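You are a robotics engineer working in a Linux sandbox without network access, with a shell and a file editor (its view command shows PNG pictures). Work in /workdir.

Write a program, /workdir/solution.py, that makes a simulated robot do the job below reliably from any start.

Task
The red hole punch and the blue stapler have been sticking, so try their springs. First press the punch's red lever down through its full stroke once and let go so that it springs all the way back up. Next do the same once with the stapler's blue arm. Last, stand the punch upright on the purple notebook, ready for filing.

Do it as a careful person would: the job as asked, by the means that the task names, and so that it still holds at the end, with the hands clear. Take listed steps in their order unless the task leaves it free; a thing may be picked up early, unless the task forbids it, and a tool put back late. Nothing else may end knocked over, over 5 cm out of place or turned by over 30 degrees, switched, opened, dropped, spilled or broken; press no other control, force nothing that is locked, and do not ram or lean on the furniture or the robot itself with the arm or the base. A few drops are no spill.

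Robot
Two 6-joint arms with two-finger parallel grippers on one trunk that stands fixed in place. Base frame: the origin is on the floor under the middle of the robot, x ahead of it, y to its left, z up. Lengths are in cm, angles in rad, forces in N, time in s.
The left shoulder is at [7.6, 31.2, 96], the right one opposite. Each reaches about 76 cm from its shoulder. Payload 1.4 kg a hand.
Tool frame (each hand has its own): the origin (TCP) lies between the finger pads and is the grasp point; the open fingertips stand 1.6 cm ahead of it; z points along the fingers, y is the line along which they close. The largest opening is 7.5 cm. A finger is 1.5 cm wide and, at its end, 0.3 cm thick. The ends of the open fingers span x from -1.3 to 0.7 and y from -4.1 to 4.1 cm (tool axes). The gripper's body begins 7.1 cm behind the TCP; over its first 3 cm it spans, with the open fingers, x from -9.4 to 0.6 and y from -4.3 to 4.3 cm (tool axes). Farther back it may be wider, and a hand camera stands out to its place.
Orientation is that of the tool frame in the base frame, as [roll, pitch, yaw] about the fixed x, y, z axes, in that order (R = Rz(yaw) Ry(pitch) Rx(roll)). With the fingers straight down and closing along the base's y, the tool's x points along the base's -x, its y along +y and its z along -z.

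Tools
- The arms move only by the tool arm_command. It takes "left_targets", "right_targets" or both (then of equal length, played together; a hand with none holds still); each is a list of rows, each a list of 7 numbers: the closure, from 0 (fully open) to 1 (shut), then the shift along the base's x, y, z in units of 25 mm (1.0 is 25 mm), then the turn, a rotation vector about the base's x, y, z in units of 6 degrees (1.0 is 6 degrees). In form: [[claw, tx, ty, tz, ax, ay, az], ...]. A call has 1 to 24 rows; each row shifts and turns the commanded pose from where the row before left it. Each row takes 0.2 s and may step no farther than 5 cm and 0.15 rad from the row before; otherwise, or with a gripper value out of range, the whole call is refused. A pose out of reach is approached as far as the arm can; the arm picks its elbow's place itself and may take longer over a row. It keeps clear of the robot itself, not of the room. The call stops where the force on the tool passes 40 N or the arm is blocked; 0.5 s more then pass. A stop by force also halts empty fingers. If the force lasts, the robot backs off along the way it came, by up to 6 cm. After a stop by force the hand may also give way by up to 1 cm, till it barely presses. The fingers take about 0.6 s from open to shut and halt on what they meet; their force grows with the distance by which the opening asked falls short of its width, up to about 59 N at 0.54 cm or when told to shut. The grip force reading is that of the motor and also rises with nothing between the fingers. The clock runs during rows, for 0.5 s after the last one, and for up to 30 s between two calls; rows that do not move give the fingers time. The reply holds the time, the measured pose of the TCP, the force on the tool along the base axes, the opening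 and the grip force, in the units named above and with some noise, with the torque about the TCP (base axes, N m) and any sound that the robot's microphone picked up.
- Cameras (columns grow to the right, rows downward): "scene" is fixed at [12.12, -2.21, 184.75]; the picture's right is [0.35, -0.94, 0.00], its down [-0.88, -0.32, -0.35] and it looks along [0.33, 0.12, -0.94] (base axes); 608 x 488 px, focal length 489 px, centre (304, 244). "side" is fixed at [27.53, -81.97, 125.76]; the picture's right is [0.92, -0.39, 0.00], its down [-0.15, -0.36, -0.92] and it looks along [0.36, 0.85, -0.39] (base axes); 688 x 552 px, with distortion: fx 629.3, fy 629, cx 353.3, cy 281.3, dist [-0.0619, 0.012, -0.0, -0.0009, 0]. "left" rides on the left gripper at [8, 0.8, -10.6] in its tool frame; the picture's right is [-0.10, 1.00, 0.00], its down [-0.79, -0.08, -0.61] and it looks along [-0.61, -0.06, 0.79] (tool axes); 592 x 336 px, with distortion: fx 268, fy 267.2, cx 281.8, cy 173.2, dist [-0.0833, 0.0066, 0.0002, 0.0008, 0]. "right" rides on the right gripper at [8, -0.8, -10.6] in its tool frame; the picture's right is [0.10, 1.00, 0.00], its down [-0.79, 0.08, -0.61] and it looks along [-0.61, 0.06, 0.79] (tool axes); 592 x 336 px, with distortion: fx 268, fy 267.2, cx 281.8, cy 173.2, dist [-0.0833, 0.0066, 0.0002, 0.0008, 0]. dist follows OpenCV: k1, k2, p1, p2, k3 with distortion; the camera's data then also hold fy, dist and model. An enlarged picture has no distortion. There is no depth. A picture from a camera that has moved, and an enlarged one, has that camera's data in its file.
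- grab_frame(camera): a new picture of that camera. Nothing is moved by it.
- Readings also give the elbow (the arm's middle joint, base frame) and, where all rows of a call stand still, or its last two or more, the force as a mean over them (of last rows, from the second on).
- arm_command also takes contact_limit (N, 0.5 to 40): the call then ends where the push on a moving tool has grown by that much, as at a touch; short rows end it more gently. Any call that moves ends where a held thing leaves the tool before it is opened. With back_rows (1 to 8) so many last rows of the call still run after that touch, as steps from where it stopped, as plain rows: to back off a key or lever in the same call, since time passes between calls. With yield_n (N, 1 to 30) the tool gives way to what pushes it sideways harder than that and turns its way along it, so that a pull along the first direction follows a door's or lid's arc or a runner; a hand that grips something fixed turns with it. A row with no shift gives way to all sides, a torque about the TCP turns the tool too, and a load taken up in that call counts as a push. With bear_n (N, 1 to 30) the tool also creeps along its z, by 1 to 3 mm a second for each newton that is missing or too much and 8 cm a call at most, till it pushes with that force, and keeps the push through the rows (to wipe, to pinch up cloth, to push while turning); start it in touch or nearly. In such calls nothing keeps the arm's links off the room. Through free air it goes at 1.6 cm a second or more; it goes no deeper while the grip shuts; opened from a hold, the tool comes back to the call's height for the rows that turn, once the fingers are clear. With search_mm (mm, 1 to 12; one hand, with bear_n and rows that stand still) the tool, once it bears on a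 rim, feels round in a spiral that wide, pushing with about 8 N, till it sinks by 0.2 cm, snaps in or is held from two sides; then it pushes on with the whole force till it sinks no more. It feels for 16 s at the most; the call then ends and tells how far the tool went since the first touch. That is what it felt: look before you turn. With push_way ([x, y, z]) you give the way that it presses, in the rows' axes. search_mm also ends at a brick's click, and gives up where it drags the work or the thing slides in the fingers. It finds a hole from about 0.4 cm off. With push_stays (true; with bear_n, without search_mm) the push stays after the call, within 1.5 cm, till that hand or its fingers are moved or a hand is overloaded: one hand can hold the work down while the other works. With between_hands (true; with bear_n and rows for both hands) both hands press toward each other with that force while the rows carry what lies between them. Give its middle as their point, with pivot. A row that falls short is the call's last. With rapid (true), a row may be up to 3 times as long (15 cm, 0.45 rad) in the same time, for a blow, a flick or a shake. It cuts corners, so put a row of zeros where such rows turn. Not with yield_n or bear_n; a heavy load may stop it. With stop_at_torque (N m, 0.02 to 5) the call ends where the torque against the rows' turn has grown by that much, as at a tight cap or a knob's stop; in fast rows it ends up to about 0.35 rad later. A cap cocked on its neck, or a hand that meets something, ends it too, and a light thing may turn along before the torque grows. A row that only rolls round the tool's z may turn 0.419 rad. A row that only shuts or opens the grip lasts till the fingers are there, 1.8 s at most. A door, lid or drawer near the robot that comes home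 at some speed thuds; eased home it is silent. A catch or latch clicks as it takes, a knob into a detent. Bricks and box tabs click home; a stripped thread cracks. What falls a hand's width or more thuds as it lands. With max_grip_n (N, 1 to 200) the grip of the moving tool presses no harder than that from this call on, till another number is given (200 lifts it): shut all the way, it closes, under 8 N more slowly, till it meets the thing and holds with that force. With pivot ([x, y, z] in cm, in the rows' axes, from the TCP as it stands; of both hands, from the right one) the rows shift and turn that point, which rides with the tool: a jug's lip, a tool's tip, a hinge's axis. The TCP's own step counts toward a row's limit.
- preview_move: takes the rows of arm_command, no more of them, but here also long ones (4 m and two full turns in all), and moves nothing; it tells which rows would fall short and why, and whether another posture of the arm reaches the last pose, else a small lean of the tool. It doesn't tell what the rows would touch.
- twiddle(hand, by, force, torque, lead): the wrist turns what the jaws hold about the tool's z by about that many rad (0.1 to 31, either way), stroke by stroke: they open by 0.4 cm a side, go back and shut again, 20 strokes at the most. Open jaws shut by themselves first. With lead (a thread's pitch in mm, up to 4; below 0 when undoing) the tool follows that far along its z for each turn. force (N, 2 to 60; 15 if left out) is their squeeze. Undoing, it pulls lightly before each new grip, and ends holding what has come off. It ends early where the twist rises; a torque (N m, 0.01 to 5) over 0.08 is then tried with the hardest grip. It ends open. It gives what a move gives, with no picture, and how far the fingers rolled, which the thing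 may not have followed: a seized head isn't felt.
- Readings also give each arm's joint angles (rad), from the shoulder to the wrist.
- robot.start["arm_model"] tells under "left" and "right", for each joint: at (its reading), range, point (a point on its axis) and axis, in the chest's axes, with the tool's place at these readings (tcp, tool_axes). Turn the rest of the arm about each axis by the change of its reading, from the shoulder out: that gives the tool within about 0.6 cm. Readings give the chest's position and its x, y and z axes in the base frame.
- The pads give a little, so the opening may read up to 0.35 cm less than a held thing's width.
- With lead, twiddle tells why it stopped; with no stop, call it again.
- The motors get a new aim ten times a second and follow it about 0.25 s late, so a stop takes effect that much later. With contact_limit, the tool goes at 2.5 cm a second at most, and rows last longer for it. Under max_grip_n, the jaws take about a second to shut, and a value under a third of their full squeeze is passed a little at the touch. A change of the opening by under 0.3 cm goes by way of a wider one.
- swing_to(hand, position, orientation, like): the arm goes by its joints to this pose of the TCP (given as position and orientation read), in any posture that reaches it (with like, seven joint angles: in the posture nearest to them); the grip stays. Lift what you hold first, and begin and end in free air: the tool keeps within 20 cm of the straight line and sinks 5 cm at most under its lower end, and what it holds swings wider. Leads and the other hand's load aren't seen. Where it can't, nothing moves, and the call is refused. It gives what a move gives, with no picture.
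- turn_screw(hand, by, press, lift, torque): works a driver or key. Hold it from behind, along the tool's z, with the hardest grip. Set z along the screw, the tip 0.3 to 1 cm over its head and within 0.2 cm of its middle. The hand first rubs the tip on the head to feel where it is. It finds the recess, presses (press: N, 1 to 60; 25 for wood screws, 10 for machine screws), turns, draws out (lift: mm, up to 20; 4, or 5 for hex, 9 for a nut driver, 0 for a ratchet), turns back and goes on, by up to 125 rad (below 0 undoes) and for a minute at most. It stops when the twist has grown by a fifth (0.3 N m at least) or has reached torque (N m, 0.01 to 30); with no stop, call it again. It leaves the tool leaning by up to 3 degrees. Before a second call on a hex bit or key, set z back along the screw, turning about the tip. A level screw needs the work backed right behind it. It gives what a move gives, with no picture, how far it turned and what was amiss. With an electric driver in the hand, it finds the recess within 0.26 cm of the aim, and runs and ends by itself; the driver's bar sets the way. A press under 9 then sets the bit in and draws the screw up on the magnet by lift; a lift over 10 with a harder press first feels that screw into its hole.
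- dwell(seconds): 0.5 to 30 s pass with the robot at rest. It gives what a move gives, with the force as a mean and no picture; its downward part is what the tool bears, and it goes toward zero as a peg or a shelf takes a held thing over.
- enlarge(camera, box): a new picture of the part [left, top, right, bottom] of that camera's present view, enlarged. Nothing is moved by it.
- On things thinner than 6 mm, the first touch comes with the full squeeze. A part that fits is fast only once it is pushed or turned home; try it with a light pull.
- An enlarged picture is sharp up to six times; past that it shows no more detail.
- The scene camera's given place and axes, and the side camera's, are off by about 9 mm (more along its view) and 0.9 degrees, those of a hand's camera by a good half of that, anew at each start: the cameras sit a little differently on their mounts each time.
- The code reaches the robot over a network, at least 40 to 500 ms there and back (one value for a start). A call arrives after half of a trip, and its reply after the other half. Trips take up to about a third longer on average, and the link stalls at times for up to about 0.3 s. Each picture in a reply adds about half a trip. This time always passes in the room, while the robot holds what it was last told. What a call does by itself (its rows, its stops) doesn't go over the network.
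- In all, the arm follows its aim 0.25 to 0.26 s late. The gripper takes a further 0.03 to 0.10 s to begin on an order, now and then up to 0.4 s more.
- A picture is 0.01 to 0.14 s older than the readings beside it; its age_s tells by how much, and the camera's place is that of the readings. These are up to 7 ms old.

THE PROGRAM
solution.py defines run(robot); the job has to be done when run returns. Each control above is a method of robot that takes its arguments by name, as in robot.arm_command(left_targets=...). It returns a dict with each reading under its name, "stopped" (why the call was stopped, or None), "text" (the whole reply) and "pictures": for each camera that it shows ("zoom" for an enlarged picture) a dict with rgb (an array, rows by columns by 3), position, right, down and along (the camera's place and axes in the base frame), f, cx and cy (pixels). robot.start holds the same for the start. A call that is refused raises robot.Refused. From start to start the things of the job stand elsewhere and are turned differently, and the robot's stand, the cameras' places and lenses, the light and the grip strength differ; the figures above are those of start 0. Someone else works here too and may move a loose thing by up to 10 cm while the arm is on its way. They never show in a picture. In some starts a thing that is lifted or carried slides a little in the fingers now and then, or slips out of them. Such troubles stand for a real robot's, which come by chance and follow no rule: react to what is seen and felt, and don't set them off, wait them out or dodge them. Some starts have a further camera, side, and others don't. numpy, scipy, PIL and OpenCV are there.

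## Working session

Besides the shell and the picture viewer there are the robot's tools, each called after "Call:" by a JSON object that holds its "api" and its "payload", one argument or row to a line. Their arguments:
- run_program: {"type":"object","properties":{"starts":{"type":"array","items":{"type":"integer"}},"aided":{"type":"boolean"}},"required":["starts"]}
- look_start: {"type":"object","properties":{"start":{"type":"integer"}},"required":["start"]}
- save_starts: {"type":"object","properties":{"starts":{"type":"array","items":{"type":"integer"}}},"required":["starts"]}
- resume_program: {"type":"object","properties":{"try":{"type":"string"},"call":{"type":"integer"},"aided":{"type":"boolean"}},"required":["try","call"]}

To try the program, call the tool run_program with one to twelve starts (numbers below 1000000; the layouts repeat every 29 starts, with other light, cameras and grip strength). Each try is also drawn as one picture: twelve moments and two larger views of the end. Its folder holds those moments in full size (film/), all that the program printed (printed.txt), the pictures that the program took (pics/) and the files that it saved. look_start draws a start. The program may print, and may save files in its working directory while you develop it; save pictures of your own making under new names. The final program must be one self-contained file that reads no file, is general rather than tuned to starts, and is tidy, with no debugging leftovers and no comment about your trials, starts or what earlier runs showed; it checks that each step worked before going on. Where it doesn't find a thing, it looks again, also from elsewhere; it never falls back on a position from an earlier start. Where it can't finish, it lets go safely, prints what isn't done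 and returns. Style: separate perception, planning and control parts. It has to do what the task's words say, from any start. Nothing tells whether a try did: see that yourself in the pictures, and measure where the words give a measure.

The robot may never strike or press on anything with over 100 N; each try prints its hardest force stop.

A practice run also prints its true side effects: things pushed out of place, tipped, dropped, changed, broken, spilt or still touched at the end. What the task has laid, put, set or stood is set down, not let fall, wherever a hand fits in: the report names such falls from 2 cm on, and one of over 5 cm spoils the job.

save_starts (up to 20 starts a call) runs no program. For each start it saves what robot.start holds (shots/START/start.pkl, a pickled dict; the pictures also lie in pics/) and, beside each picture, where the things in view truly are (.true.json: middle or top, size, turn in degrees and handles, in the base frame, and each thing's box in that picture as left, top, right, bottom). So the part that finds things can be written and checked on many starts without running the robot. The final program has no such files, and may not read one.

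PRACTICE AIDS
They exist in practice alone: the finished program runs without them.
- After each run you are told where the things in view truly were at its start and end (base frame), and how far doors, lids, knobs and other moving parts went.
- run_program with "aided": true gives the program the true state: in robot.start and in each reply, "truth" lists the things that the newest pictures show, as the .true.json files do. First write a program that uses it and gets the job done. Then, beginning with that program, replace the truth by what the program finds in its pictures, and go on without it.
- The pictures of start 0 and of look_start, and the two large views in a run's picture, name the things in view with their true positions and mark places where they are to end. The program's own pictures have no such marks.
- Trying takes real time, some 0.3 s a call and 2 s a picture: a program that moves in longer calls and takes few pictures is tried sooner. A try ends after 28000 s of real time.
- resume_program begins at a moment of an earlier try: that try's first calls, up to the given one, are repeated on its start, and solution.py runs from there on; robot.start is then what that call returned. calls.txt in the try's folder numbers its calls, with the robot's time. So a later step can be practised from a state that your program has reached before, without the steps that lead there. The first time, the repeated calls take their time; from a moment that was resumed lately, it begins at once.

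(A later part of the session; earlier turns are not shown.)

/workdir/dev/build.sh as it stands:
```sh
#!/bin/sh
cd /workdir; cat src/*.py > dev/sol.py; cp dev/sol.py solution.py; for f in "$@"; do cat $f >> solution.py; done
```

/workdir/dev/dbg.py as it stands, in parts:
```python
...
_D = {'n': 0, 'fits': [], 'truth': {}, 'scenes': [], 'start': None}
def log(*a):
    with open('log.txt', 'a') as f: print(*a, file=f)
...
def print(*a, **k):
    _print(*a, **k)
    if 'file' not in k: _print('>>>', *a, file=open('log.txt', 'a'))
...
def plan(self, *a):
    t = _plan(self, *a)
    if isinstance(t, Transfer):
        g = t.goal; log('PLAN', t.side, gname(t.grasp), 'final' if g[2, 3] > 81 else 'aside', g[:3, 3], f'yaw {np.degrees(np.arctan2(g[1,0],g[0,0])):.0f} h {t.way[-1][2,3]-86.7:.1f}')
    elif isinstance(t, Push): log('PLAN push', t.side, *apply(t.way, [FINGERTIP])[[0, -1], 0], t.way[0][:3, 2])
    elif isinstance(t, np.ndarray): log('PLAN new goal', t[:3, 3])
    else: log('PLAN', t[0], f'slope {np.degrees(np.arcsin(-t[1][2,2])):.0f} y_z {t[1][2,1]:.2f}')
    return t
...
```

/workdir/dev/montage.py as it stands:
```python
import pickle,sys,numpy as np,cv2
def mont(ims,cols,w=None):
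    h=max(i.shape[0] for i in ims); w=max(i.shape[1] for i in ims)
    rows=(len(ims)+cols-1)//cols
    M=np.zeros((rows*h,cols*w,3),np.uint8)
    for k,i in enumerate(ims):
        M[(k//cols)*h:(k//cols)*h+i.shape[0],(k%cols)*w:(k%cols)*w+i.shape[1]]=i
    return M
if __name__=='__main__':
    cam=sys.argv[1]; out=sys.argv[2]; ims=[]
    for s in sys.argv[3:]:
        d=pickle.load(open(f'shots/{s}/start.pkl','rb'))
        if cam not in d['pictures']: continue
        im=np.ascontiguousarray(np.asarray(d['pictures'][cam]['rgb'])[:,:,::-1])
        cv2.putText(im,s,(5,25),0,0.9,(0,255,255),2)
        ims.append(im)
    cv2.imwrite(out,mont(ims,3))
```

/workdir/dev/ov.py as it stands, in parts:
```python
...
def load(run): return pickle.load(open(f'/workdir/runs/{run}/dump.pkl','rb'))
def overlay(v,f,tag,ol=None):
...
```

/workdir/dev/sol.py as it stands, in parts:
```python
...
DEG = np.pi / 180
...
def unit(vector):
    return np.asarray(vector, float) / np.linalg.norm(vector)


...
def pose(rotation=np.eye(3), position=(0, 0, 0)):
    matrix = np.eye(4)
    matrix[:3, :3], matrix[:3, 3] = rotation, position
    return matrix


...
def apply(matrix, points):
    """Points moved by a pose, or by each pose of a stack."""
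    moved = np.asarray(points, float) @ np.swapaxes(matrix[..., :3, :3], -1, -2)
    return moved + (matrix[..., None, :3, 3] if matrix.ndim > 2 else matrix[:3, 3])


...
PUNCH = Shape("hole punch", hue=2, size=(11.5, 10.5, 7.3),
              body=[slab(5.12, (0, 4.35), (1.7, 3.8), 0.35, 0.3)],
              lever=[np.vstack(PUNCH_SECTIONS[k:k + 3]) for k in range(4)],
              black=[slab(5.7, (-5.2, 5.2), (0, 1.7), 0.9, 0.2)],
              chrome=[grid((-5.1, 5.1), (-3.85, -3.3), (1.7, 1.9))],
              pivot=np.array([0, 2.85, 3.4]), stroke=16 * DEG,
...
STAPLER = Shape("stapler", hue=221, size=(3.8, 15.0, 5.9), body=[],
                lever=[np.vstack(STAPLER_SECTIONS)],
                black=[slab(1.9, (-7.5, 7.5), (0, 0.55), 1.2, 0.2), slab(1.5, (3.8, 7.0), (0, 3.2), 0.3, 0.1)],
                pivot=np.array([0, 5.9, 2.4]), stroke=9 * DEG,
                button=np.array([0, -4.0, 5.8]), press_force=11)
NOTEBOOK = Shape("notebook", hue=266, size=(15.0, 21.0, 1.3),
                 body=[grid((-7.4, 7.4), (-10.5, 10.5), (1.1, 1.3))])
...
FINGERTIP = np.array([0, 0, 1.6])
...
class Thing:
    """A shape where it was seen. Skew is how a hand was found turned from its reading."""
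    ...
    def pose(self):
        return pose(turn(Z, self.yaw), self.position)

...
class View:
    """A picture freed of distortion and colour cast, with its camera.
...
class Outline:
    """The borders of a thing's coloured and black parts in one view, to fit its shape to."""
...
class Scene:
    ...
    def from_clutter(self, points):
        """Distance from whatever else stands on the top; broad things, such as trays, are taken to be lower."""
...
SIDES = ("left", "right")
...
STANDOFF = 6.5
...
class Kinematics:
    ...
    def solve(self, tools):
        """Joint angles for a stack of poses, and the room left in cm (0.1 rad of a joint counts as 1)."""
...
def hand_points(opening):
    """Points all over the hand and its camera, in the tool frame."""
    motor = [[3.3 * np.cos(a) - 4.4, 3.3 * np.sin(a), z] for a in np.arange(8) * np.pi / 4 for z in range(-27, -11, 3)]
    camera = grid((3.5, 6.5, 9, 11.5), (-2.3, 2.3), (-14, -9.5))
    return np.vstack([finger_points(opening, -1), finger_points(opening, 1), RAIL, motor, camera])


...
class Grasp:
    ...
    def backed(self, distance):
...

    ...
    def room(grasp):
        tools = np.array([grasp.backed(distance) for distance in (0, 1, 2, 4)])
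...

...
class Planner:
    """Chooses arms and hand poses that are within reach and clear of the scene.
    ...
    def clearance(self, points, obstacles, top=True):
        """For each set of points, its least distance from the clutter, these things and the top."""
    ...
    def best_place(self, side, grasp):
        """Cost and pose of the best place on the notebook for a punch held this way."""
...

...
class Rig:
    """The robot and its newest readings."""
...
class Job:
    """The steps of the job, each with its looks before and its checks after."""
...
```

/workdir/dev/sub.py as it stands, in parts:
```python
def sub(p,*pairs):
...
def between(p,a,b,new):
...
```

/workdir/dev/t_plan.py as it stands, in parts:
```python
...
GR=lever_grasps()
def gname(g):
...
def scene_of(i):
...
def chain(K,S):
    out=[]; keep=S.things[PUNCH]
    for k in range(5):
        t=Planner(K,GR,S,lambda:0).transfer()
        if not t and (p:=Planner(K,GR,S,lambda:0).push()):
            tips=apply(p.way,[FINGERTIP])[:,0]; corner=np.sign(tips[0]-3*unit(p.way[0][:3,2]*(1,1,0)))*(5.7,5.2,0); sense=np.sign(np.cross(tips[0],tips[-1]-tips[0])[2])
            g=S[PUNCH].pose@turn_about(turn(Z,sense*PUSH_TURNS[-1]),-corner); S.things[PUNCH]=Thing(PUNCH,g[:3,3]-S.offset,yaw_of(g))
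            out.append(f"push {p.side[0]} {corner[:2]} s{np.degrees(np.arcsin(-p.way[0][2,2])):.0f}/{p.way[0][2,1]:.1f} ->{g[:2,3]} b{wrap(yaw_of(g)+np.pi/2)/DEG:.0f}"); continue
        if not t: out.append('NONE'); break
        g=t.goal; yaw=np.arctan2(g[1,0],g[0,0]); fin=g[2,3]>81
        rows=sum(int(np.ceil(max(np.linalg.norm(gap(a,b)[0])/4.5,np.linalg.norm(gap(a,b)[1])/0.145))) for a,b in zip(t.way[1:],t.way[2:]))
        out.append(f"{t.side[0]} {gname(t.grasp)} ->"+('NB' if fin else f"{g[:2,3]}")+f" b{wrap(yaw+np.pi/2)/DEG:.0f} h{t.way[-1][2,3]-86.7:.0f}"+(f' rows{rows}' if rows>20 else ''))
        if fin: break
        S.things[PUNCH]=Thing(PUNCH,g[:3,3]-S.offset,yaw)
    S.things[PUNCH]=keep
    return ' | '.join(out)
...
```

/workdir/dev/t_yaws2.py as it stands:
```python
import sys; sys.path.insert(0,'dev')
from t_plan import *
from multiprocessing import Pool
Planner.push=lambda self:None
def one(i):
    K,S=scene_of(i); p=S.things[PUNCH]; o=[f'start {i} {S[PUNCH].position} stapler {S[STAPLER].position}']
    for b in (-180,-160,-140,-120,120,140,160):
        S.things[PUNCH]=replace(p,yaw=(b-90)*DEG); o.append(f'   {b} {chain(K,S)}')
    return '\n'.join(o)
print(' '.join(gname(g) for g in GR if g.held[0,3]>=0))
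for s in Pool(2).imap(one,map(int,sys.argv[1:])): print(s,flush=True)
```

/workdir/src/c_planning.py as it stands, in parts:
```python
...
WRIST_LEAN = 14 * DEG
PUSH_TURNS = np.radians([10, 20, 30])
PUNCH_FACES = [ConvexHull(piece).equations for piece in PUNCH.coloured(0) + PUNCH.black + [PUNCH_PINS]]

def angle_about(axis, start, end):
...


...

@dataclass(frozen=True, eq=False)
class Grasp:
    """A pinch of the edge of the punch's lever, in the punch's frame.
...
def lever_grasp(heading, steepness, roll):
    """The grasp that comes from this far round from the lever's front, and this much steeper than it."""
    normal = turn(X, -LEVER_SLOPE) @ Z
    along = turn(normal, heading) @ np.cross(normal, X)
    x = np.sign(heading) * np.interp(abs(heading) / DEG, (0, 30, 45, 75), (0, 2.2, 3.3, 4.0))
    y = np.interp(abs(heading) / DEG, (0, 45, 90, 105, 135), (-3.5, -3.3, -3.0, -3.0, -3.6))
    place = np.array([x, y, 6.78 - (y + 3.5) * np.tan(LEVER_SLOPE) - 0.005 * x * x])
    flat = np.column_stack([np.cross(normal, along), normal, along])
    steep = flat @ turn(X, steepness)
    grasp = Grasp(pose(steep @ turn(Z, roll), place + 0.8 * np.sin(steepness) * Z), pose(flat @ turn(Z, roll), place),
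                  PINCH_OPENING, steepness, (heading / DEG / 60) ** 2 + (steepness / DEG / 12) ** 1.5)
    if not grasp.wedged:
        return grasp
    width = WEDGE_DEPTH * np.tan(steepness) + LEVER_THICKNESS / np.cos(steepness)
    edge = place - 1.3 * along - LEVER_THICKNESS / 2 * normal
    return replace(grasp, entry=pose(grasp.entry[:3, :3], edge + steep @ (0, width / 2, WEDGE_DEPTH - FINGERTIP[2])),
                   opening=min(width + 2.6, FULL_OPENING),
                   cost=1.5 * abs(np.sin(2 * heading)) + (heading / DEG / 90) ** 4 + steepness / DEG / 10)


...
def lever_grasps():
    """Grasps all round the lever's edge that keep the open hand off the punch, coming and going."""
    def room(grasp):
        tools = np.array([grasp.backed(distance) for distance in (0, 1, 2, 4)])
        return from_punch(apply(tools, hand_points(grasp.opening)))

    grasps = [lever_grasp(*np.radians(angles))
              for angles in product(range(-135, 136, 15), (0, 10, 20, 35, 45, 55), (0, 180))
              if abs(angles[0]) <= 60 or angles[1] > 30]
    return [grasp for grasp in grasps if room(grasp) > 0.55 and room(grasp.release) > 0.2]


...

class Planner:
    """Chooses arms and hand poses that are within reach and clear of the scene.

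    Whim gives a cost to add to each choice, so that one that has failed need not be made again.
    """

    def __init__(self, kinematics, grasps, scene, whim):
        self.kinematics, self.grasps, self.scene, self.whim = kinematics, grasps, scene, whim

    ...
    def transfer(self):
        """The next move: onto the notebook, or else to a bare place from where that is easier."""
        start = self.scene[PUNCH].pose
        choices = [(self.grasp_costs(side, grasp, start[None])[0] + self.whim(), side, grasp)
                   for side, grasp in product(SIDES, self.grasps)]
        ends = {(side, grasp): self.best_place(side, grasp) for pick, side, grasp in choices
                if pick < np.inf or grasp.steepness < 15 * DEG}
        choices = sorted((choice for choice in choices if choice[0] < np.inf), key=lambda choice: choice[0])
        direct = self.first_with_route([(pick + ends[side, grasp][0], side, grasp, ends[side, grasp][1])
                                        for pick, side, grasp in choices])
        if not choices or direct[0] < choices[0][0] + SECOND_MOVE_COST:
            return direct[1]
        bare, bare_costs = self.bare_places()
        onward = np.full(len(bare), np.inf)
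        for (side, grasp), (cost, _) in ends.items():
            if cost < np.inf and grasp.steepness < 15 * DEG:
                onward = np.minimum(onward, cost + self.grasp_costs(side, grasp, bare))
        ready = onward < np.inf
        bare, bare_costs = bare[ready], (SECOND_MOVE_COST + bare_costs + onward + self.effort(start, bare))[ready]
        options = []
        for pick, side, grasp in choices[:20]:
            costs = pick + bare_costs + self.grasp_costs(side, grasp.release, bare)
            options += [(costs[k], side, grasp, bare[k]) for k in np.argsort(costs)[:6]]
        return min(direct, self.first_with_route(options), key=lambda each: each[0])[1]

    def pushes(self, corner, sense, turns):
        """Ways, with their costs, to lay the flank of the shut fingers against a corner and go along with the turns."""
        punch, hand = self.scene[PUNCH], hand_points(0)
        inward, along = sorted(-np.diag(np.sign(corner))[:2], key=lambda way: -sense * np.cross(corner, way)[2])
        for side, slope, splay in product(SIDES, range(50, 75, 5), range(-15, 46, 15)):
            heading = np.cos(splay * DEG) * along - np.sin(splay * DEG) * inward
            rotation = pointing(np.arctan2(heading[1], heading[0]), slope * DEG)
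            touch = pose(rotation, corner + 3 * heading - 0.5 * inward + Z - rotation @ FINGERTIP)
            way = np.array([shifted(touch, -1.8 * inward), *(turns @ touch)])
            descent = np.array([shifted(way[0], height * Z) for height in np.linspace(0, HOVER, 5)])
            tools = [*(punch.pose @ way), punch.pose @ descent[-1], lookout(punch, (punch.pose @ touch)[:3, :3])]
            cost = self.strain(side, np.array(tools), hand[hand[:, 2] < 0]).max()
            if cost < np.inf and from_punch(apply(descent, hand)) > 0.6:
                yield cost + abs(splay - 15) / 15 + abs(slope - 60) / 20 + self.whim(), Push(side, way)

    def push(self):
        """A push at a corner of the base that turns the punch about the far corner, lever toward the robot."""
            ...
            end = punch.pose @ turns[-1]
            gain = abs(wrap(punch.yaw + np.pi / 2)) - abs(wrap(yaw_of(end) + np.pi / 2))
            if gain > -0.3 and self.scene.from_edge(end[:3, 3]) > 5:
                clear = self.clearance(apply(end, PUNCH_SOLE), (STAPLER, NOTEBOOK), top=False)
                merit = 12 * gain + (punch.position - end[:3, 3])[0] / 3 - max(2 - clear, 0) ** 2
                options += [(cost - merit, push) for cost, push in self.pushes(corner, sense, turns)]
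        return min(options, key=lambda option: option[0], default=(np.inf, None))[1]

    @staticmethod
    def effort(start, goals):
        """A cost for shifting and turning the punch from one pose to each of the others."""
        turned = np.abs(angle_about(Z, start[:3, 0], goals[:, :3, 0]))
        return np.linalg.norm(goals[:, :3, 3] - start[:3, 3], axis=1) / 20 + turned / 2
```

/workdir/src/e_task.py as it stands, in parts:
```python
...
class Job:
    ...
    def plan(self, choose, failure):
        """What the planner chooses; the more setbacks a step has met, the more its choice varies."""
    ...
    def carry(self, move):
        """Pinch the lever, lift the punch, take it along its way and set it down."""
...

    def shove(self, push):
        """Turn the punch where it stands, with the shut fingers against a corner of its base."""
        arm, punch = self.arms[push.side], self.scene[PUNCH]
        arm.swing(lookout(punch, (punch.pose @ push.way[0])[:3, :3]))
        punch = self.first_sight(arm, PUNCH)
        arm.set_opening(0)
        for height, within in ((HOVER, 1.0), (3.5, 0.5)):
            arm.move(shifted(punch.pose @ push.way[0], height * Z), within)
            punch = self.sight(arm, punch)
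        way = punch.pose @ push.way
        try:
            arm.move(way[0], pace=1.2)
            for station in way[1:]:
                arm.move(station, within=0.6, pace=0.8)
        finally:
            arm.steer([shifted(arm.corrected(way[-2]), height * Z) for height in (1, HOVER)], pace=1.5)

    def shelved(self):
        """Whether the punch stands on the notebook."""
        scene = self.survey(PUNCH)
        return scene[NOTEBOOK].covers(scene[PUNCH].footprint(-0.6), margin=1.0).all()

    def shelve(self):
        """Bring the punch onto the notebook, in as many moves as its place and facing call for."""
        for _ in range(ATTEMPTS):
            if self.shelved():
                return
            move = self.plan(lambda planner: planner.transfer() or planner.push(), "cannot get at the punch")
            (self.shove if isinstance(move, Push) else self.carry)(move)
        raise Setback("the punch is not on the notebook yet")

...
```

```bash
cd /workdir && cat > dev/t_why2.py <<'E'
import sys; sys.path.insert(0,'dev')
from t_plan import *
i=int(sys.argv[1]); K,S=scene_of(i)
for b in map(float,sys.argv[2:]):
    S.things[PUNCH]=replace(S.things[PUNCH],yaw=(b-90)*DEG)
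    P=Planner(K,GR,S,lambda:0); start=S[PUNCH].pose; o=[]
    print('start',i,'b',b,S[PUNCH].position)
    for sd,g in product(SIDES,GR):
        T=np.array([start@g.entry,start@g.backed(STANDOFF),start@g.hover]); ang,room=K[sd].solve(T); pts=apply(T,hand_points(g.opening))
        cl=P.clearance(pts,(STAPLER,NOTEBOOK)); clc=S.from_clutter(pts).min(-1)
        o.append((min(room.min(),cl.min()),sd,gname(g),room,cl,clc,ang[room.argmin()],P.best_place(sd,g)[0]))
    for r in sorted(o,key=lambda r:-r[0])[:4]: print('  ',*r[1:])
print(K['left'].limits)
E
python3 dev/t_why2.py 2 -140 -160 180 160 140; python3 dev/t_why2.py 7 -120 120; python3 dev/t_why2.py 6 -140 -160 180
```

```text
start 2 b -140.0 [66.7 22.7 80. ]
   left d121/m55/n [5.6 8.4 8.2] [1.1 4.  6.8] [1.1 4.  6.8] [-0.1  0.9  1.2  0.3  1.5  1.2] inf
   left d105/m55/n [3.2 5.4 4.9] [0.8 3.9 6.2] [0.8 3.9 6.2] [-0.1  1.   0.9  0.5  1.3  0.9] 2.649657679536888
   left d90/m45/n [2.2 4.1 3.5] [0.4 2.8 5.3] [0.4 2.8 5.3] [-0.1  1.1  0.8  0.6  1.   0.7] 1.7191837102221244
   left d121/m45/n [9.  9.2 9.3] [0.2 2.7 5.7] [0.2 2.7 5.7] [-0.1  0.8  1.4 -0.   1.4  1.2] inf
start 2 b -160.0 [66.7 22.7 80. ]
   left d121/m55/n [1.  3.3 2.9] [0.7 3.2 5.8] [0.7 3.2 5.8] [-0.1  1.2  0.6  0.7  1.2  0.8] inf
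   left d105/m35/n [1.4 3.2 2.9] [0.  0.8 3.8] [0.  0.8 3.8] [-0.2  1.2  0.7  0.5  0.8  0.6] 2.649657679536888
   left d121/m35/n [5.8 8.3 8. ] [0.  0.8 4. ] [0.  0.8 4. ] [-0.2  1.   1.2 -0.   0.9  0.9] inf
   left d121/m45/n [3.7 6.6 6.7] [0.  2.1 4.8] [0.  2.1 4.8] [-0.1  1.   1.   0.3  1.1  0.9] inf
start 2 b 180.0 [66.7 22.7 80. ]
   left d121/m35/n [-1.7 -0.4 -0.8] [0.  0.2 3.5] [0.  0.2 3.5] [-0.2  1.5  0.2  0.7  0.7  0.6] inf
   left d121/m45/n [-3.  -1.7 -2.3] [0.3 1.8 4.5] [0.3 1.8 4.5] [-0.1  1.4  0.2  0.9  0.8  0.5] inf
   left d121/m55/n [-4.6 -3.5 -4.3] [1.1 3.1 5.6] [1.1 3.1 5.6] [-0.1  1.4  0.2  1.   1.   0.5] inf
   right d-121/m35/u [-8.5 -3.5 -1.9] [-0.6  1.1  2.8] [2.8 1.6 2.8] [0.5 1.5 0.2 0.3 1.2 1.2] inf
start 2 b 160.0 [66.7 22.7 80. ]
   left d-121/m35/u [0.8 2.8 2.7] [-0.6  1.2  3. ] [3.8 1.3 3. ] [ 0.4  1.3  0.6  0.4  2.4 -0.7] 4.755615746814652
   left d-121/m45/u [-0.8  1.   0.7] [0.  2.  5.2] [4.8 2.  5.2] [ 0.4  1.4  0.2  0.8  2.3 -0.7] 4.755615746814652
   left d-121/m55/u [-2.8 -1.3 -1.9] [0.5 2.4 6.8] [5.6 3.8 6.8] [ 0.3  1.4  0.2  1.   2.1 -0.6] 4.755615746814652
   right d-90/m35/n [-4.2 -0.7 -0.8] [-0.5  1.1  3.6] [4.3 2.4 3.6] [ 0.6  1.5  0.2  0.5  1.2 -2.1] inf
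start 2 b 140.0 [66.7 22.7 80. ]
   left d-121/m55/u [2.6 5.1 4.8] [0.8 3.2 7.2] [5.6 6.6 8.3] [ 0.3  1.1  0.9  0.5  1.9 -0.9] 4.755615746814652
   left d-121/m45/u [5.6 8.9 9.1] [0.4 2.4 6.1] [5.3 6.6 8. ] [ 0.4  1.   1.2  0.2  2.  -1. ] 4.755615746814652
   left d-105/m45/u [2.  4.1 3.8] [0.3 2.5 6. ] [4.5 3.6 6. ] [ 0.4  1.1  0.8  0.5  2.1 -0.7] 2.92789680336243
   left d-105/m35/u [3.8 6.2 6.3] [-0.2  1.6  4.5] [3.6 2.9 4.5] [ 0.4  1.1  1.   0.2  2.3 -0.8] 2.92789680336243
[[-2.6  3. ]
 [-1.5  2.1]
 [ 0.   3.1]
 [-1.5  1.5]
 [ 0.   3.1]
 [-2.1  2.1]]
start 7 b -120.0 [69.2 24.6 80. ]
   left d59/m0/n [1.2 1.6 1.4] [0.  0.  4.5] [0.  0.  4.5] [-0.3  1.4  0.7 -0.1  0.3  1. ] 3.582313168260508
   left d75/m35/n [3.5 5.8 5.6] [0.  0.  4.7] [0.  0.  4.7] [-0.2  1.1  1.   0.4  1.   0.7] 3.1533614572699533
   left d75/m45/n [1.4 3.2 2.7] [0.  0.6 5.7] [0.  0.6 5.7] [-0.1  1.1  0.7  0.7  1.1  0.7] 3.1533614572699533
   left d90/m35/n [ 7.9 10.7 10.4] [0.  0.  2.9] [0.  0.  2.9] [-0.2  0.9  1.4 -0.   1.1  1. ] 4.443371696884115
start 7 b 120.0 [69.2 24.6 80. ]
   left d-121/m55/u [4.8 7.8 7.7] [2.9 4.6 9.2] [2.9 4.6 9.2] [ 0.2  0.9  1.1  0.3  1.6 -1.3] inf
   left d-105/m55/u [2.7 5.3 4.9] [2.9 4.8 9.8] [ 2.9  4.8 10.1] [ 0.3  1.   0.9  0.5  1.7 -1. ] inf
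   left d-90/m45/u [2.6 5.1 4.9] [2.9 5.5 8.5] [3.4 6.4 9.3] [ 0.3  1.1  0.9  0.5  2.  -0.8] inf
   left d-105/m35/u [ 8.8 10.1 10.3] [2.3 3.9 7.4] [2.5 3.9 7.5] [ 0.3  0.9  1.4 -0.2  1.9 -1.1] inf
[[-2.6  3. ]
 [-1.5  2.1]
 [ 0.   3.1]
 [-1.5  1.5]
 [ 0.   3.1]
 [-2.1  2.1]]
start 6 b -140.0 [52.  19.6 80. ]
   left d59/m35/n [6.9 4.8 2.3] [0.  0.  2.2] [0.  0.  2.2] [-0.3  0.8  1.   1.3  0.7 -0.2] 0.5281942691736612
   left d59/m45/n [7.4 5.2 2.9] [0.  0.  3.2] [0.  0.  3.2] [-0.2  0.7  1.1  1.2  0.9 -0.1] 0.5281942691736612
   left d59/m55/n [7.1 5.2 2.9] [0.  0.  4.1] [0.  0.  4.1] [-0.1  0.6  1.   1.2  1.1  0. ] 0.5281942691736612
   left d75/m35/n [7.3 6.8 6.6] [0.  0.  1.7] [0.  0.  1.7] [-0.3  0.4  1.6  0.8  0.7  0.1] 0.8066525876917786
start 6 b -160.0 [52.  19.6 80. ]
   left d75/m45/n [5.2 3.9 1.2] [0.  0.  2.7] [0.  0.  2.7] [-0.2  0.9  0.8  1.4  0.8 -0.2] 0.8066525876917786
   left d75/m55/n [5.4 4.4 1.9] [0.  0.  3.7] [0.  0.  3.7] [-0.1  0.8  0.8  1.3  1.  -0.1] 0.8066525876917786
   left d90/m35/n [6.4 5.9 5.8] [0.  0.  1.2] [0.  0.  1.2] [-0.3  0.6  1.4  0.9  0.6  0. ] 1.344183710222101
   left d90/m45/n [8.3 7.9 6.2] [0.  0.  2.3] [0.  0.  2.3] [-0.3  0.5  1.4  0.9  0.8  0.1] 1.344183710222101
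start 6 b 180.0 [52.  19.6 80. ]
   right d-121/m45/u [2.9 7.  7.8] [0.6 2.3 6. ] [6.8 4.9 6. ] [0.6 1.1 0.9 0.2 1.4 1.2] inf
   right d-105/m35/u [2.4 6.4 7.3] [0.2 1.6 4.3] [5.  3.2 4.3] [0.6 1.2 0.9 0.2 1.1 1. ] inf
   right d-105/m45/u [0.  3.3 3.7] [0.9 2.5 6. ] [6.8 4.8 6. ] [0.6 1.4 0.3 0.6 1.2 0.9] inf
   left d105/m35/n [5.5 5.1 4.4] [0.  0.  0.7] [0.  0.  0.7] [-0.3  0.8  1.1  1.1  0.5 -0.1] 2.096398683917734
[[-2.6  3. ]
 [-1.5  2.1]
 [ 0.   3.1]
 [-1.5  1.5]
 [ 0.   3.1]
 [-2.1  2.1]]
```

```bash
cd /workdir && python3 - <<'E'
import sys; sys.path.insert(0,'dev')
from sub import *
between('src/c_planning.py','    def pushes(self','    @staticmethod\n    def effort','')
between('src/c_planning.py','@dataclass(frozen=True, eq=False)\nclass Push','class Planner','')
between('src/e_task.py','    def shove(self','    def shelved','')
sub('src/e_task.py',('''            move = self.plan(lambda planner: planner.transfer() or planner.push(), "cannot get at the punch")
            (self.shove if isinstance(move, Push) else self.carry)(move)
''','''            self.carry(self.plan(Planner.transfer, "cannot get at the punch"))
'''))
sub('src/c_planning.py',('PUSH_TURNS = np.radians([10, 20, 30])\n',''),
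 ("(0, 45, 90, 105, 135), (-3.5, -3.3, -3.0, -3.0, -3.6))","(0, 45, 105, 120), (-3.5, -3.3, -3.0, -3.3))"),("range(-135, 136, 15)","range(-120, 121, 15)"),
 ('''        onward = np.full(len(bare), np.inf)
''','''        averted = np.abs(angle_about(Z, X, bare[:, :3, 1]))
        onward = np.where(averted < abs(angle_about(Z, X, start[:3, 1])) - 15 * DEG, 12 + 8 * averted, np.inf)
'''))
sub('dev/dbg.py',("    elif isinstance(t, Push): log('PLAN push', t.side, *apply(t.way, [FINGERTIP])[[0, -1], 0], t.way[0][:3, 2])\n",""))
between('dev/t_plan.py','        if not t and (p:=','        if not t: out','')
sub('dev/t_yaws2.py',('Planner.push=lambda self:None\n',''))
E
sh dev/build.sh dev/dbg.py; time python3 dev/t_yaws2.py 2 7 10 5
```

```text
d-0/m0/u d0/m0/n d-0/m10/u d0/m10/n d-0/m20/u d0/m20/n d-0/m35/u d0/m35/n d-0/m45/u d0/m45/n d-0/m55/u d0/m55/n d15/m0/u d15/m0/n d15/m10/u d15/m10/n d15/m20/u d15/m20/n d15/m35/u d15/m35/n d15/m45/u d15/m45/n d15/m55/u d15/m55/n d29/m0/u d29/m0/n d29/m10/u d29/m10/n d29/m20/u d29/m20/n d29/m35/n d29/m45/n d29/m55/n d44/m0/u d44/m0/n d44/m10/u d44/m10/n d44/m20/u d44/m20/n d44/m35/u d44/m35/n d44/m45/u d44/m45/n d44/m55/u d44/m55/n d59/m0/u d59/m0/n d59/m10/u d59/m10/n d59/m20/u d59/m20/n d59/m35/u d59/m35/n d59/m45/u d59/m45/n d59/m55/u d59/m55/n d75/m35/u d75/m35/n d75/m45/u d75/m45/n d75/m55/u d75/m55/n d90/m35/u d90/m35/n d90/m45/u d90/m45/n d90/m55/u d90/m55/n d105/m35/n d105/m45/n d105/m55/n d121/m35/n d121/m45/n d121/m55/n
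start 2 [66.7 22.7 80. ] stapler [64.1  9.9 80. ]
   -180 NONE
   -160 NONE
   -140 NONE
   -120 l d90/m45/n ->NB b-110 h16
   120 l d-105/m55/u ->NB b50 h16
   140 NONE
   160 NONE
start 7 [69.2 24.6 80. ] stapler [63.9  4.9 80. ]
   -180 NONE
   -160 NONE
   -140 NONE
   -120 NONE
   120 l d-90/m35/u ->[71.2 22.6] b90 h13 | l d-59/m20/u ->[59.2 16.6] b75 h4 | r d-29/m0/n ->NB b30 h16
   140 NONE
   160 NONE
start 10 [66.7 17.7 80. ] stapler [59.2  5.  80. ]
   -180 NONE
   -160 NONE
   -140 NONE
   -120 l d90/m55/n ->NB b-110 h16
   120 l d-121/m55/u ->NB b80 h16
   140 NONE
   160 NONE
start 5 [61.5 31.5 80. ] stapler [64.1 15.  80. ]
   -180 NONE
   -160 NONE
   -140 NONE
   -120 l d121/m35/n ->NB b-150 h16
   120 l d-59/m35/u ->NB b10 h16
   140 l d-90/m45/u ->NB b30 h16
   160 l d-105/m45/u ->NB b70 h16
real	0m43.416s
user	1m4.805s
sys	0m0.537s
```

```bash
cd /workdir && cat > dev/x5.py <<'E'

# practice only: open the fingers once on the way, to see how a dropped punch lands
Job.press = lambda self, shape: None
_call2 = Rig.call
def call2(self, control, **kw):
    key = next((k for k in kw if k.endswith('_targets')), None)
    if control == 'arm_command' and len(kw[key]) > 14 and kw[key][0][0] == 1 and not _D.get('dropped'):
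        _D['dropped'] = True
        seed = int(abs(self.robot.start['left_position'][0] * 1000 + self.robot.start['right_position'][1] * 100))
        rows = [list(r) for r in kw[key]]; k = int(np.random.default_rng(seed).uniform(0.1, 0.9) * len(rows))
        rows = rows[:k + 2]
        for r in rows[k:]: r[0] = 0.6
        rows += [[0.6, 0, 0, 0, 0, 0, 0]] * 2 + [[1, 0, 0, 0, 0, 0, 0]] * 2
        log('>>> DROP', k, len(kw[key])); kw[key] = rows
    return _call2(self, control, **kw)
Rig.call = call2
_locate = locate
def locate(view, rough):
    t = _locate(view, rough)
    if rough.shape is PUNCH:
        _D.setdefault('locates', []).append((_D['n'], view.args, rough.position, rough.yaw, dict(_D['truth'])))
        log('LOC', _D['n'], t.position, f'yaw {t.yaw/DEG:.0f} m {t.match:.2f}')
    return t
E
sh dev/build.sh dev/dbg.py dev/x5.py
```

```text
(no output)
```

Call:
{"api": "run_program", "payload": {
  "starts": [61,62,63,64,66,67,69,71],
  "aided": true
}}

```text
start 61: the program ran to its end; ended at 64 s after 39 calls; force stops 0; side effects: hole punch tipped; hole punch was dropped, not set down; hole punch was let fall 7 cm into its place; picture: runs/026_start61/film.png
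truly, at the start (base frame, cm): hole punch lever middle [52.8, 27.8, 85.8], turned to -0.0 degrees (shut 0.0, open 16.0); stapler arm middle [59.1, 10.0, 84.1], turned to -0.0 degrees (shut 0.0, open 9.0); hole punch middle [53.4, 26.9, 81.9], turned -147.0 degrees; notebook middle [57.3, -21.0, 80.6], turned 101.0 degrees; sponge middle [58.7, -40.0, 81.6]; mug middle [60.7, -3.0, 84.7], turned 150.0 degrees; spray bottle middle [76.7, -38.0, 93.5], turned -90.0 degrees; spray bottle trigger middle [76.7, -34.3, 102.5], turned to -0.0 degrees (shut 0.0, open 20.0); tumbler middle [78.7, -10.0, 84.6], turned 0.0 degrees
truly, at the end (base frame, cm): hole punch lever middle [56.5, -20.8, 82.0], turned to -0.0 degrees (shut 0.0, open 16.0); stapler arm middle [59.1, 10.0, 84.1], turned to -0.0 degrees (shut 0.0, open 9.0); hole punch middle [54.5, -19.0, 85.0], turned -133.0 degrees; notebook middle [57.3, -21.0, 80.6], turned 101.0 degrees; sponge middle [58.7, -40.0, 81.6]
truly, parts that move: hole punch lever turns from 0 (shut) to 16 (open) degrees: -0 at the start, -0 to -0 on the way, -0 at the end; stapler arm turns from 0 (shut) to 9 (open) degrees: -0 at the start, -0 to -0 on the way, -0 at the end; spray bottle trigger turns from 0 (shut) to 20 (open) degrees: -0 at the start, -0 to -0 on the way, -0 at the end; top sideboard drawer slides from 0 (shut) to 308 (open) mm: 0 at the start, 0 to 0 on the way, 0 at the end
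Trying again: the punch is not in the fingers
Not done (cannot find the hole punch): stand the punch on the notebook

start 62: the program ran to its end; ended at 51 s after 38 calls; force stops 0; side effects: hole punch tipped; hole punch on the floor; hole punch was dropped, not set down; hole punch was let fall 92 cm into its place; picture: runs/026_start62/film.png
truly, at the start (base frame, cm): hole punch lever middle [56.3, 24.2, 85.8], turned to -0.0 degrees (shut 0.0, open 16.0); stapler arm middle [59.1, 10.0, 84.1], turned to -0.0 degrees (shut 0.0, open 9.0); hole punch middle [56.1, 25.2, 81.9], turned 10.0 degrees; notebook middle [58.5, -21.6, 80.6], turned 106.0 degrees; sponge middle [58.7, -40.0, 81.6]; mug middle [60.7, -3.0, 84.7], turned 150.0 degrees; spray bottle middle [76.7, -38.0, 93.5], turned -90.0 degrees; spray bottle trigger middle [76.7, -34.3, 102.5], turned to -0.0 degrees (shut 0.0, open 20.0); tumbler middle [78.7, -10.0, 84.6], turned 0.0 degrees
truly, at the end (base frame, cm): hole punch lever middle [30.3, 1.0, 2.5], turned to -0.0 degrees (shut 0.0, open 16.0); stapler arm middle [59.2, 10.0, 84.1], turned to -0.0 degrees (shut 0.0, open 9.0); hole punch middle [30.3, -1.4, 5.7], turned -34.0 degrees; notebook middle [58.5, -21.6, 80.6], turned 106.0 degrees; sponge middle [58.7, -40.0, 81.6]
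truly, parts that move: hole punch lever turns from 0 (shut) to 16 (open) degrees: -0 at the start, -0 to -0 on the way, -0 at the end; stapler arm turns from 0 (shut) to 9 (open) degrees: -0 at the start, -0 to -0 on the way, -0 at the end; spray bottle trigger turns from 0 (shut) to 20 (open) degrees: -0 at the start, -0 to -0 on the way, -0 at the end; top sideboard drawer slides from 0 (shut) to 308 (open) mm: 0 at the start, 0 to 0 on the way, 0 at the end
Trying again: the punch is not in the fingers
Not done (cannot find the hole punch): stand the punch on the notebook

start 63: the program ran to its end; ended at 60 s after 36 calls; force stops 0; side effects: hole punch tipped; hole punch on the floor; hole punch was dropped, not set down; picture: runs/026_start63/film.png
truly, at the start (base frame, cm): hole punch lever middle [61.0, 32.4, 85.8], turned to -0.0 degrees (shut 0.0, open 16.0); stapler arm middle [64.1, 15.0, 84.1], turned to -0.0 degrees (shut 0.0, open 9.0); hole punch middle [61.5, 31.5, 81.9], turned -152.0 degrees; notebook middle [61.0, -16.8, 80.6], turned -79.0 degrees; sponge middle [63.7, -35.0, 81.6]; mug middle [65.7, 2.0, 84.7], turned 150.0 degrees; spray bottle middle [81.7, -33.0, 93.5], turned -90.0 degrees; spray bottle trigger middle [81.7, -29.3, 102.5], turned to -0.0 degrees (shut 0.0, open 20.0)
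truly, at the end (base frame, cm): hole punch lever middle [48.4, -7.7, 0.7], turned to -0.0 degrees (shut 0.0, open 16.0); stapler arm middle [64.1, 15.0, 84.1], turned to -0.0 degrees (shut 0.0, open 9.0); hole punch middle [45.9, -8.8, 3.7], turned -67.0 degrees; notebook middle [61.0, -16.8, 80.6], turned -79.0 degrees
truly, parts that move: hole punch lever turns from 0 (shut) to 16 (open) degrees: -0 at the start, -0 to -0 on the way, -0 at the end; stapler arm turns from 0 (shut) to 9 (open) degrees: -0 at the start, -0 to -0 on the way, -0 at the end; spray bottle trigger turns from 0 (shut) to 20 (open) degrees: -0 at the start, -0 to -0 on the way, -0 at the end; top sideboard drawer slides from 0 (shut) to 308 (open) mm: 0 at the start, 0 to 0 on the way, 0 at the end
Trying again: the punch is not in the fingers
Not done (cannot find the hole punch): stand the punch on the notebook

start 64: the program ran to its end; ended at 69 s after 41 calls; force stops 0; side effects: hole punch tipped; hole punch was dropped, not set down; hole punch was let fall 10 cm into its place; picture: runs/026_start64/film.png
truly, at the start (base frame, cm): hole punch lever middle [52.0, 18.6, 85.8], turned to -0.0 degrees (shut 0.0, open 16.0); stapler arm middle [59.1, 5.0, 84.1], turned to -0.0 degrees (shut 0.0, open 9.0); hole punch middle [52.0, 19.6, 81.9], turned -1.0 degrees; notebook middle [59.6, -24.7, 80.6], turned 85.0 degrees; sponge middle [58.7, -45.0, 81.6]; mug middle [60.7, -8.0, 84.7], turned 150.0 degrees; spray bottle middle [76.7, -43.0, 93.5], turned -90.0 degrees; spray bottle trigger middle [76.7, -39.3, 102.5], turned to -0.0 degrees (shut 0.0, open 20.0); stapler middle [59.0, 5.0, 81.6], turned 0.0 degrees; tumbler middle [78.7, -15.0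, 84.6], turned 0.0 degrees
truly, at the end (base frame, cm): hole punch lever middle [51.9, 21.7, 80.7], turned to -0.0 degrees (shut 0.0, open 16.0); stapler arm middle [59.1, 4.1, 84.1], turned to -0.0 degrees (shut 0.0, open 9.0); hole punch middle [50.1, 19.8, 83.7], turned -43.0 degrees; notebook middle [59.6, -24.7, 80.6], turned 85.0 degrees; sponge middle [58.7, -45.0, 81.6]
truly, parts that move: hole punch lever turns from 0 (shut) to 16 (open) degrees: -0 at the start, -0 to -0 on the way, -0 at the end; stapler arm turns from 0 (shut) to 9 (open) degrees: -0 at the start, -0 to -0 on the way, -0 at the end; spray bottle trigger turns from 0 (shut) to 20 (open) degrees: -0 at the start, -0 to -0 on the way, -0 at the end; top sideboard drawer slides from 0 (shut) to 308 (open) mm: 0 at the start, 0 to 0 on the way, 0 at the end
Trying again: the punch is not in the fingers
Not done (cannot find the hole punch): stand the punch on the notebook

start 66: the program ran to its end; ended at 62 s after 38 calls; force stops 0; side effects: hole punch tipped; hole punch was dropped, not set down; hole punch was let fall 12 cm into its place; picture: runs/026_start66/film.png
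truly, at the start (base frame, cm): hole punch lever middle [62.5, 26.8, 85.8], turned to -0.0 degrees (shut 0.0, open 16.0); stapler arm middle [59.1, 10.0, 84.1], turned to -0.0 degrees (shut 0.0, open 9.0); hole punch middle [63.4, 27.3, 81.9], turned -61.0 degrees; notebook middle [55.2, -22.3, 80.6], turned 102.0 degrees; sponge middle [58.7, -40.0, 81.6]; mug middle [60.7, -3.0, 84.7], turned 150.0 degrees; spray bottle middle [76.7, -38.0, 93.5], turned -90.0 degrees; spray bottle trigger middle [76.7, -34.3, 102.5], turned to -0.0 degrees (shut 0.0, open 20.0); tumbler middle [78.7, -10.0, 84.6], turned 0.0 degrees
truly, at the end (base frame, cm): hole punch lever middle [54.8, -11.0, 81.3], turned to -0.0 degrees (shut 0.0, open 16.0); stapler arm middle [59.1, 10.0, 84.1], turned to -0.0 degrees (shut 0.0, open 9.0); hole punch middle [52.7, -9.2, 84.3], turned -123.0 degrees; notebook middle [55.2, -22.3, 80.6], turned 102.0 degrees; sponge middle [58.7, -40.0, 81.6]
truly, parts that move: hole punch lever turns from 0 (shut) to 16 (open) degrees: -0 at the start, -0 to 0.9 on the way, -0 at the end; stapler arm turns from 0 (shut) to 9 (open) degrees: -0 at the start, -0 to -0 on the way, -0 at the end; spray bottle trigger turns from 0 (shut) to 20 (open) degrees: -0 at the start, -0 to -0 on the way, -0 at the end; top sideboard drawer slides from 0 (shut) to 308 (open) mm: 0 at the start, 0 to 0 on the way, 0 at the end
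Trying again: the punch is not in the fingers
Not done (cannot find the hole punch): stand the punch on the notebook

start 67: the program ran to its end; ended at 61 s after 38 calls; force stops 0; side effects: hole punch tipped; hole punch was dropped, not set down; hole punch was let fall 12 cm into its place; picture: runs/026_start67/film.png
truly, at the start (base frame, cm): hole punch lever middle [60.0, 26.5, 85.8], turned to -0.0 degrees (shut 0.0, open 16.0); stapler arm middle [64.1, 15.0, 84.1], turned to -0.0 degrees (shut 0.0, open 9.0); hole punch middle [60.9, 27.0, 81.9], turned -59.0 degrees; notebook middle [59.7, -18.8, 80.6], turned -83.0 degrees; sponge middle [63.7, -35.0, 81.6]; mug middle [65.7, 2.0, 84.7], turned 150.0 degrees; spray bottle middle [81.7, -33.0, 93.5], turned -90.0 degrees; stapler middle [64.0, 15.0, 81.6], turned 0.0 degrees
truly, at the end (base frame, cm): hole punch lever middle [63.5, -6.4, 81.3], turned to -0.0 degrees (shut 0.0, open 16.0); stapler arm middle [64.1, 15.0, 84.1], turned to -0.0 degrees (shut 0.0, open 9.0); hole punch middle [61.4, -4.9, 84.3], turned -117.0 degrees; notebook middle [59.7, -18.8, 80.6], turned -83.0 degrees
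truly, parts that move: hole punch lever turns from 0 (shut) to 16 (open) degrees: -0 at the start, -0 to -0 on the way, -0 at the end; stapler arm turns from 0 (shut) to 9 (open) degrees: -0 at the start, -0 to -0 on the way, -0 at the end; top sideboard drawer slides from 0 (shut) to 308 (open) mm: 0 at the start, 0 to 0 on the way, 0 at the end
Trying again: the punch is not in the fingers
Not done (cannot find the hole punch): stand the punch on the notebook

start 69: the program ran to its end; ended at 57 s after 39 calls; force stops 0; side effects: hole punch tipped; hole punch on the floor; hole punch was dropped, not set down; picture: runs/026_start69/film.png
truly, at the start (base frame, cm): hole punch lever middle [58.0, 25.2, 85.8], turned to -0.0 degrees (shut 0.0, open 16.0); stapler arm middle [64.1, 10.0, 84.1], turned to -0.0 degrees (shut 0.0, open 9.0); hole punch middle [59.0, 24.9, 81.9], turned -109.0 degrees; notebook middle [62.8, -21.2, 80.6], turned -90.0 degrees; sponge middle [63.7, -40.0, 81.6]; mug middle [65.7, -3.0, 84.7], turned 150.0 degrees; spray bottle middle [81.7, -38.0, 93.5], turned -90.0 degrees; spray bottle trigger middle [81.7, -34.3, 102.5], turned to -0.0 degrees (shut 0.0, open 20.0)
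truly, at the end (base frame, cm): hole punch lever middle [20.3, -16.3, 5.4], turned to -0.0 degrees (shut 0.0, open 16.0); stapler arm middle [64.3, 10.0, 84.1], turned to -0.0 degrees (shut 0.0, open 9.0); hole punch middle [20.2, -20.3, 5.7], turned -76.0 degrees; notebook middle [62.8, -21.2, 80.6], turned -90.0 degrees
truly, parts that move: hole punch lever turns from 0 (shut) to 16 (open) degrees: -0 at the start, -0 to -0 on the way, -0 at the end; stapler arm turns from 0 (shut) to 9 (open) degrees: -0 at the start, -0 to -0 on the way, -0 at the end; spray bottle trigger turns from 0 (shut) to 20 (open) degrees: -0 at the start, -0 to -0 on the way, -0 at the end; top sideboard drawer slides from 0 (shut) to 308 (open) mm: 0 at the start, 0 to 0 on the way, 0 at the end
Trying again: the punch is not in the fingers
Not done (cannot find the hole punch): stand the punch on the notebook

start 71: the program ran to its end; ended at 98 s after 55 calls; force stops 0; side effects: hole punch tipped; hole punch was dropped, not set down; hole punch was let fall 11 cm into its place; picture: runs/026_start71/film.png
truly, at the start (base frame, cm): hole punch lever middle [53.3, 20.4, 85.8], turned to -0.0 degrees (shut 0.0, open 16.0); stapler arm middle [59.1, 10.0, 84.1], turned to -0.0 degrees (shut 0.0, open 9.0); hole punch middle [54.3, 20.7, 81.9], turned -71.0 degrees; notebook middle [58.6, -19.4, 80.6], turned -87.0 degrees; sponge middle [58.7, -40.0, 81.6]; mug middle [60.7, -3.0, 84.7], turned 150.0 degrees; spray bottle middle [76.7, -38.0, 93.5], turned -90.0 degrees; spray bottle trigger middle [76.7, -34.3, 102.5], turned to -0.0 degrees (shut 0.0, open 20.0); tumbler middle [78.7, -10.0, 84.6], turned 0.0 degrees
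truly, at the end (base frame, cm): hole punch lever middle [56.6, -7.8, 85.3], turned to -0.0 degrees (shut 0.0, open 16.0); stapler arm middle [59.1, 10.0, 84.1], turned to -0.0 degrees (shut 0.0, open 9.0); hole punch middle [52.9, -9.2, 86.3], turned -109.0 degrees; notebook middle [58.7, -19.7, 80.6], turned -86.0 degrees; sponge middle [58.7, -40.0, 81.6]
truly, parts that move: hole punch lever turns from 0 (shut) to 16 (open) degrees: -0 at the start, -0 to 0.6 on the way, -0 at the end; stapler arm turns from 0 (shut) to 9 (open) degrees: -0 at the start, -0 to -0 on the way, -0 at the end; spray bottle trigger turns from 0 (shut) to 20 (open) degrees: -0 at the start, -0 to -0 on the way, -0 at the end; top sideboard drawer slides from 0 (shut) to 308 (open) mm: 0 at the start, 0 to 0 on the way, 0 at the end
Trying again: the punch is not in the fingers
Trying again: the hole punch is not to be seen where it was
Trying again: the hole punch is not to be seen where it was
Trying again: the hole punch is not to be seen where it was
Trying again: the hole punch is not to be seen where it was
Not done (the hole punch is not to be seen where it was): stand the punch on the notebook
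```

```bash
cd /workdir && grep -n -B12 -A8 "not in the fingers" runs/023_start10/log.txt | cut -c1-220 | head -60; echo; cut -c1-220 runs/024_start10/log.txt | head -50; cat dev/x4.py
```

```text
   REL tcp [-3.99 -3.09  6.78] fingers [ 1.    0.06 -0.02] normal [-0.    0.32  0.95]
  49 l [-0.21 -0.04  1.8 ] -> [63.45 15.41 92.04] F [ 8.1 -2.6 -5.7] w 0.91 sl35 P[64.8, 18.2, 85.5] y-19 t34 (far_down 3 side -34) -0.0 -0.0 
   REL tcp [-3.93 -3.32  6.96] fingers [ 0.99  0.07 -0.02] normal [-0.    0.33  0.94]
  50 l [-0.21 -0.04  1.8 ] -> [63.49 15.24 93.77] F [ 8.2 -2.8 -4.9] w 0.91 sl29 P[65.4, 17.9, 87.4] y-17 t28 (far_down 3 side -28) -0.0 -0.0 
   REL tcp [-3.88 -3.38  6.85] fingers [ 0.99  0.07 -0.01] normal [-0.01  0.3   0.95]
  51 l [-0.21 -0.04  1.8 ] -> [63.46 15.21 95.41] F [ 9.5 -2.  -5.1] w 0.91 sl23 P[66.0, 17.9, 89.3] y-15 t22 (far_down 1 side -22) -0.0 -0.0 
   REL tcp [-3.88 -3.31  6.89] fingers [ 1.    0.07 -0.02] normal [-0.01  0.32  0.95]
  52 l [-0.21 -0.04  1.8 ] -> [63.65 15.05 97.15] F [ 6.1 -1.4 -3. ] w 0.91 sl16 P[66.7, 17.8, 91.4] y-13 t16 (far_down -1 side -16) -0.0 -0.0 
   REL tcp [-3.84 -3.29  6.84] fingers [ 1.    0.07 -0.01] normal [-0.01  0.32  0.95]
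  53 l [-0.21 -0.04  1.8 ] -> [63.73 14.89 99.12] F [ 0.1 -0.5 -2.2] w 0.91 sl10 P[67.6, 17.8, 93.7] y-10 t10 (far_down -3 side -10) -0.0 -0.0 
   REL tcp [-4.14 -3.35  6.84] fingers [ 1.    0.06 -0.01] normal [-0.01  0.33  0.94]
  54 l [-0.21 -0.04  1.8 ] -> [ 63.95  14.81 104.78] F [ 2.  -0.8 -2.3] w 0.0 sl-3 P[66.7, 12.5, 84.2] y33 t22 (far_down 20 side -9) -0.0 -0.0 
   REL tcp [-4.3  -3.66 22.01] fingers [ 0.77 -0.63 -0.04] normal [-0.02 -0.1   1.  ]
CASE = ('023_start10', 48)
def rel(a):
    T = _D['truth']; t = T['hole punch']; l = T['hole punch lever']; c = np.array(t['centre']); ax = np.array(l['axis']); v = np.array(l['centre']) - c
    v -= ax * (v @ ax); w = np.cross(ax, v); z = unit(3.9 * v + 1.03 * (-w)); y = np.cross(z, ax)
    R = np.column_stack([ax, y, z]); P = pose(R, c - 1.9 * z); H = np.linalg.inv(P) @ a.pose
    log('   REL tcp', H[:3, 3], 'fingers', H[:3, 2], 'normal', H[:3, 1])
def experiment(robot):
    job = resumed(robot, *CASE[:2]); a = job.arms['left']; rel(a)
    D = pickle.load(open(f'/workdir/runs/{CASE[0]}/dump.pkl', 'rb'))
    rows = [m for m in D['moves'] if m[0] == 49][0][3]['left_targets']
    try:
        for row in rows: a.play([row]); rel(a)
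    except Setback as e: log(e)
```

```bash
cd /workdir && cat > dev/t_lean.py <<'E'
import sys,glob; sys.path.insert(0,'/workdir/dev')
from ov import *
def true_pose(T):
    t=T['hole punch']; l=T['hole punch lever']; c=np.array(t['centre']); ax=unit(l['axis']); v=np.array(l['centre'])-c
    v-=ax*(v@ax); w=np.cross(ax,v); z=unit(3.9*v-1.03*w); return pose(np.column_stack([ax,np.cross(z,ax),z]),c-1.9*z)
def cases(pats):
    for p in pats:
        for d in sorted(glob.glob(f'/workdir/runs/{p}*')):
            D=load(d.split('/')[-1])
            for n,args,pos,yaw,T in D.get('locates',[])[1:3]:
                yield d.split('/')[-1],n,View(*args),Thing(PUNCH,pos,yaw),true_pose(T)
if __name__=='__main__':
    ims=[]
    for run,n,v,rough,P in cases(sys.argv[1:]):
        print(run,n,v.rgb.shape,P[:3,3],'up',P[:3,2],'y',P[:3,1])
        im=overlay(v,None,f'{run} {n}',Outline(v,PUNCH,rough.position)); ims.append(cv2.resize(im,(380,380)))
    cv2.imwrite('/workdir/dev/m1.png',mont(ims,5))
E
python3 dev/t_lean.py 026
```

```text
026_start61 28 (548, 688, 3) [ 53.87 -18.41  86.69] up [ 0.33 -0.31 -0.89] y [-0.65  0.61 -0.46]
026_start61 33 (548, 688, 3) [ 53.87 -18.41  86.69] up [ 0.33 -0.31 -0.89] y [-0.65  0.61 -0.46]
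026_start64 27 (488, 608, 3) [49.53 19.18 85.4 ] up [ 0.3   0.32 -0.9 ] y [-0.61 -0.66 -0.44]
026_start64 29 (548, 688, 3) [49.53 19.18 85.4 ] up [ 0.3   0.32 -0.9 ] y [-0.61 -0.66 -0.44]
026_start67 27 (548, 688, 3) [60.77 -4.34 86.  ] up [ 0.33 -0.3  -0.9 ] y [-0.82  0.37 -0.43]
026_start67 32 (548, 688, 3) [60.77 -4.34 86.  ] up [ 0.33 -0.3  -0.9 ] y [-0.82  0.37 -0.43]
026_start71 28 (548, 688, 3) [ 51.43 -10.25  86.89] up [ 0.77  0.55 -0.31] y [-0.62  0.76 -0.2 ]
026_start71 34 (548, 688, 3) [ 51.43 -10.25  86.89] up [ 0.77  0.55 -0.31] y [-0.62  0.76 -0.2 ]
```

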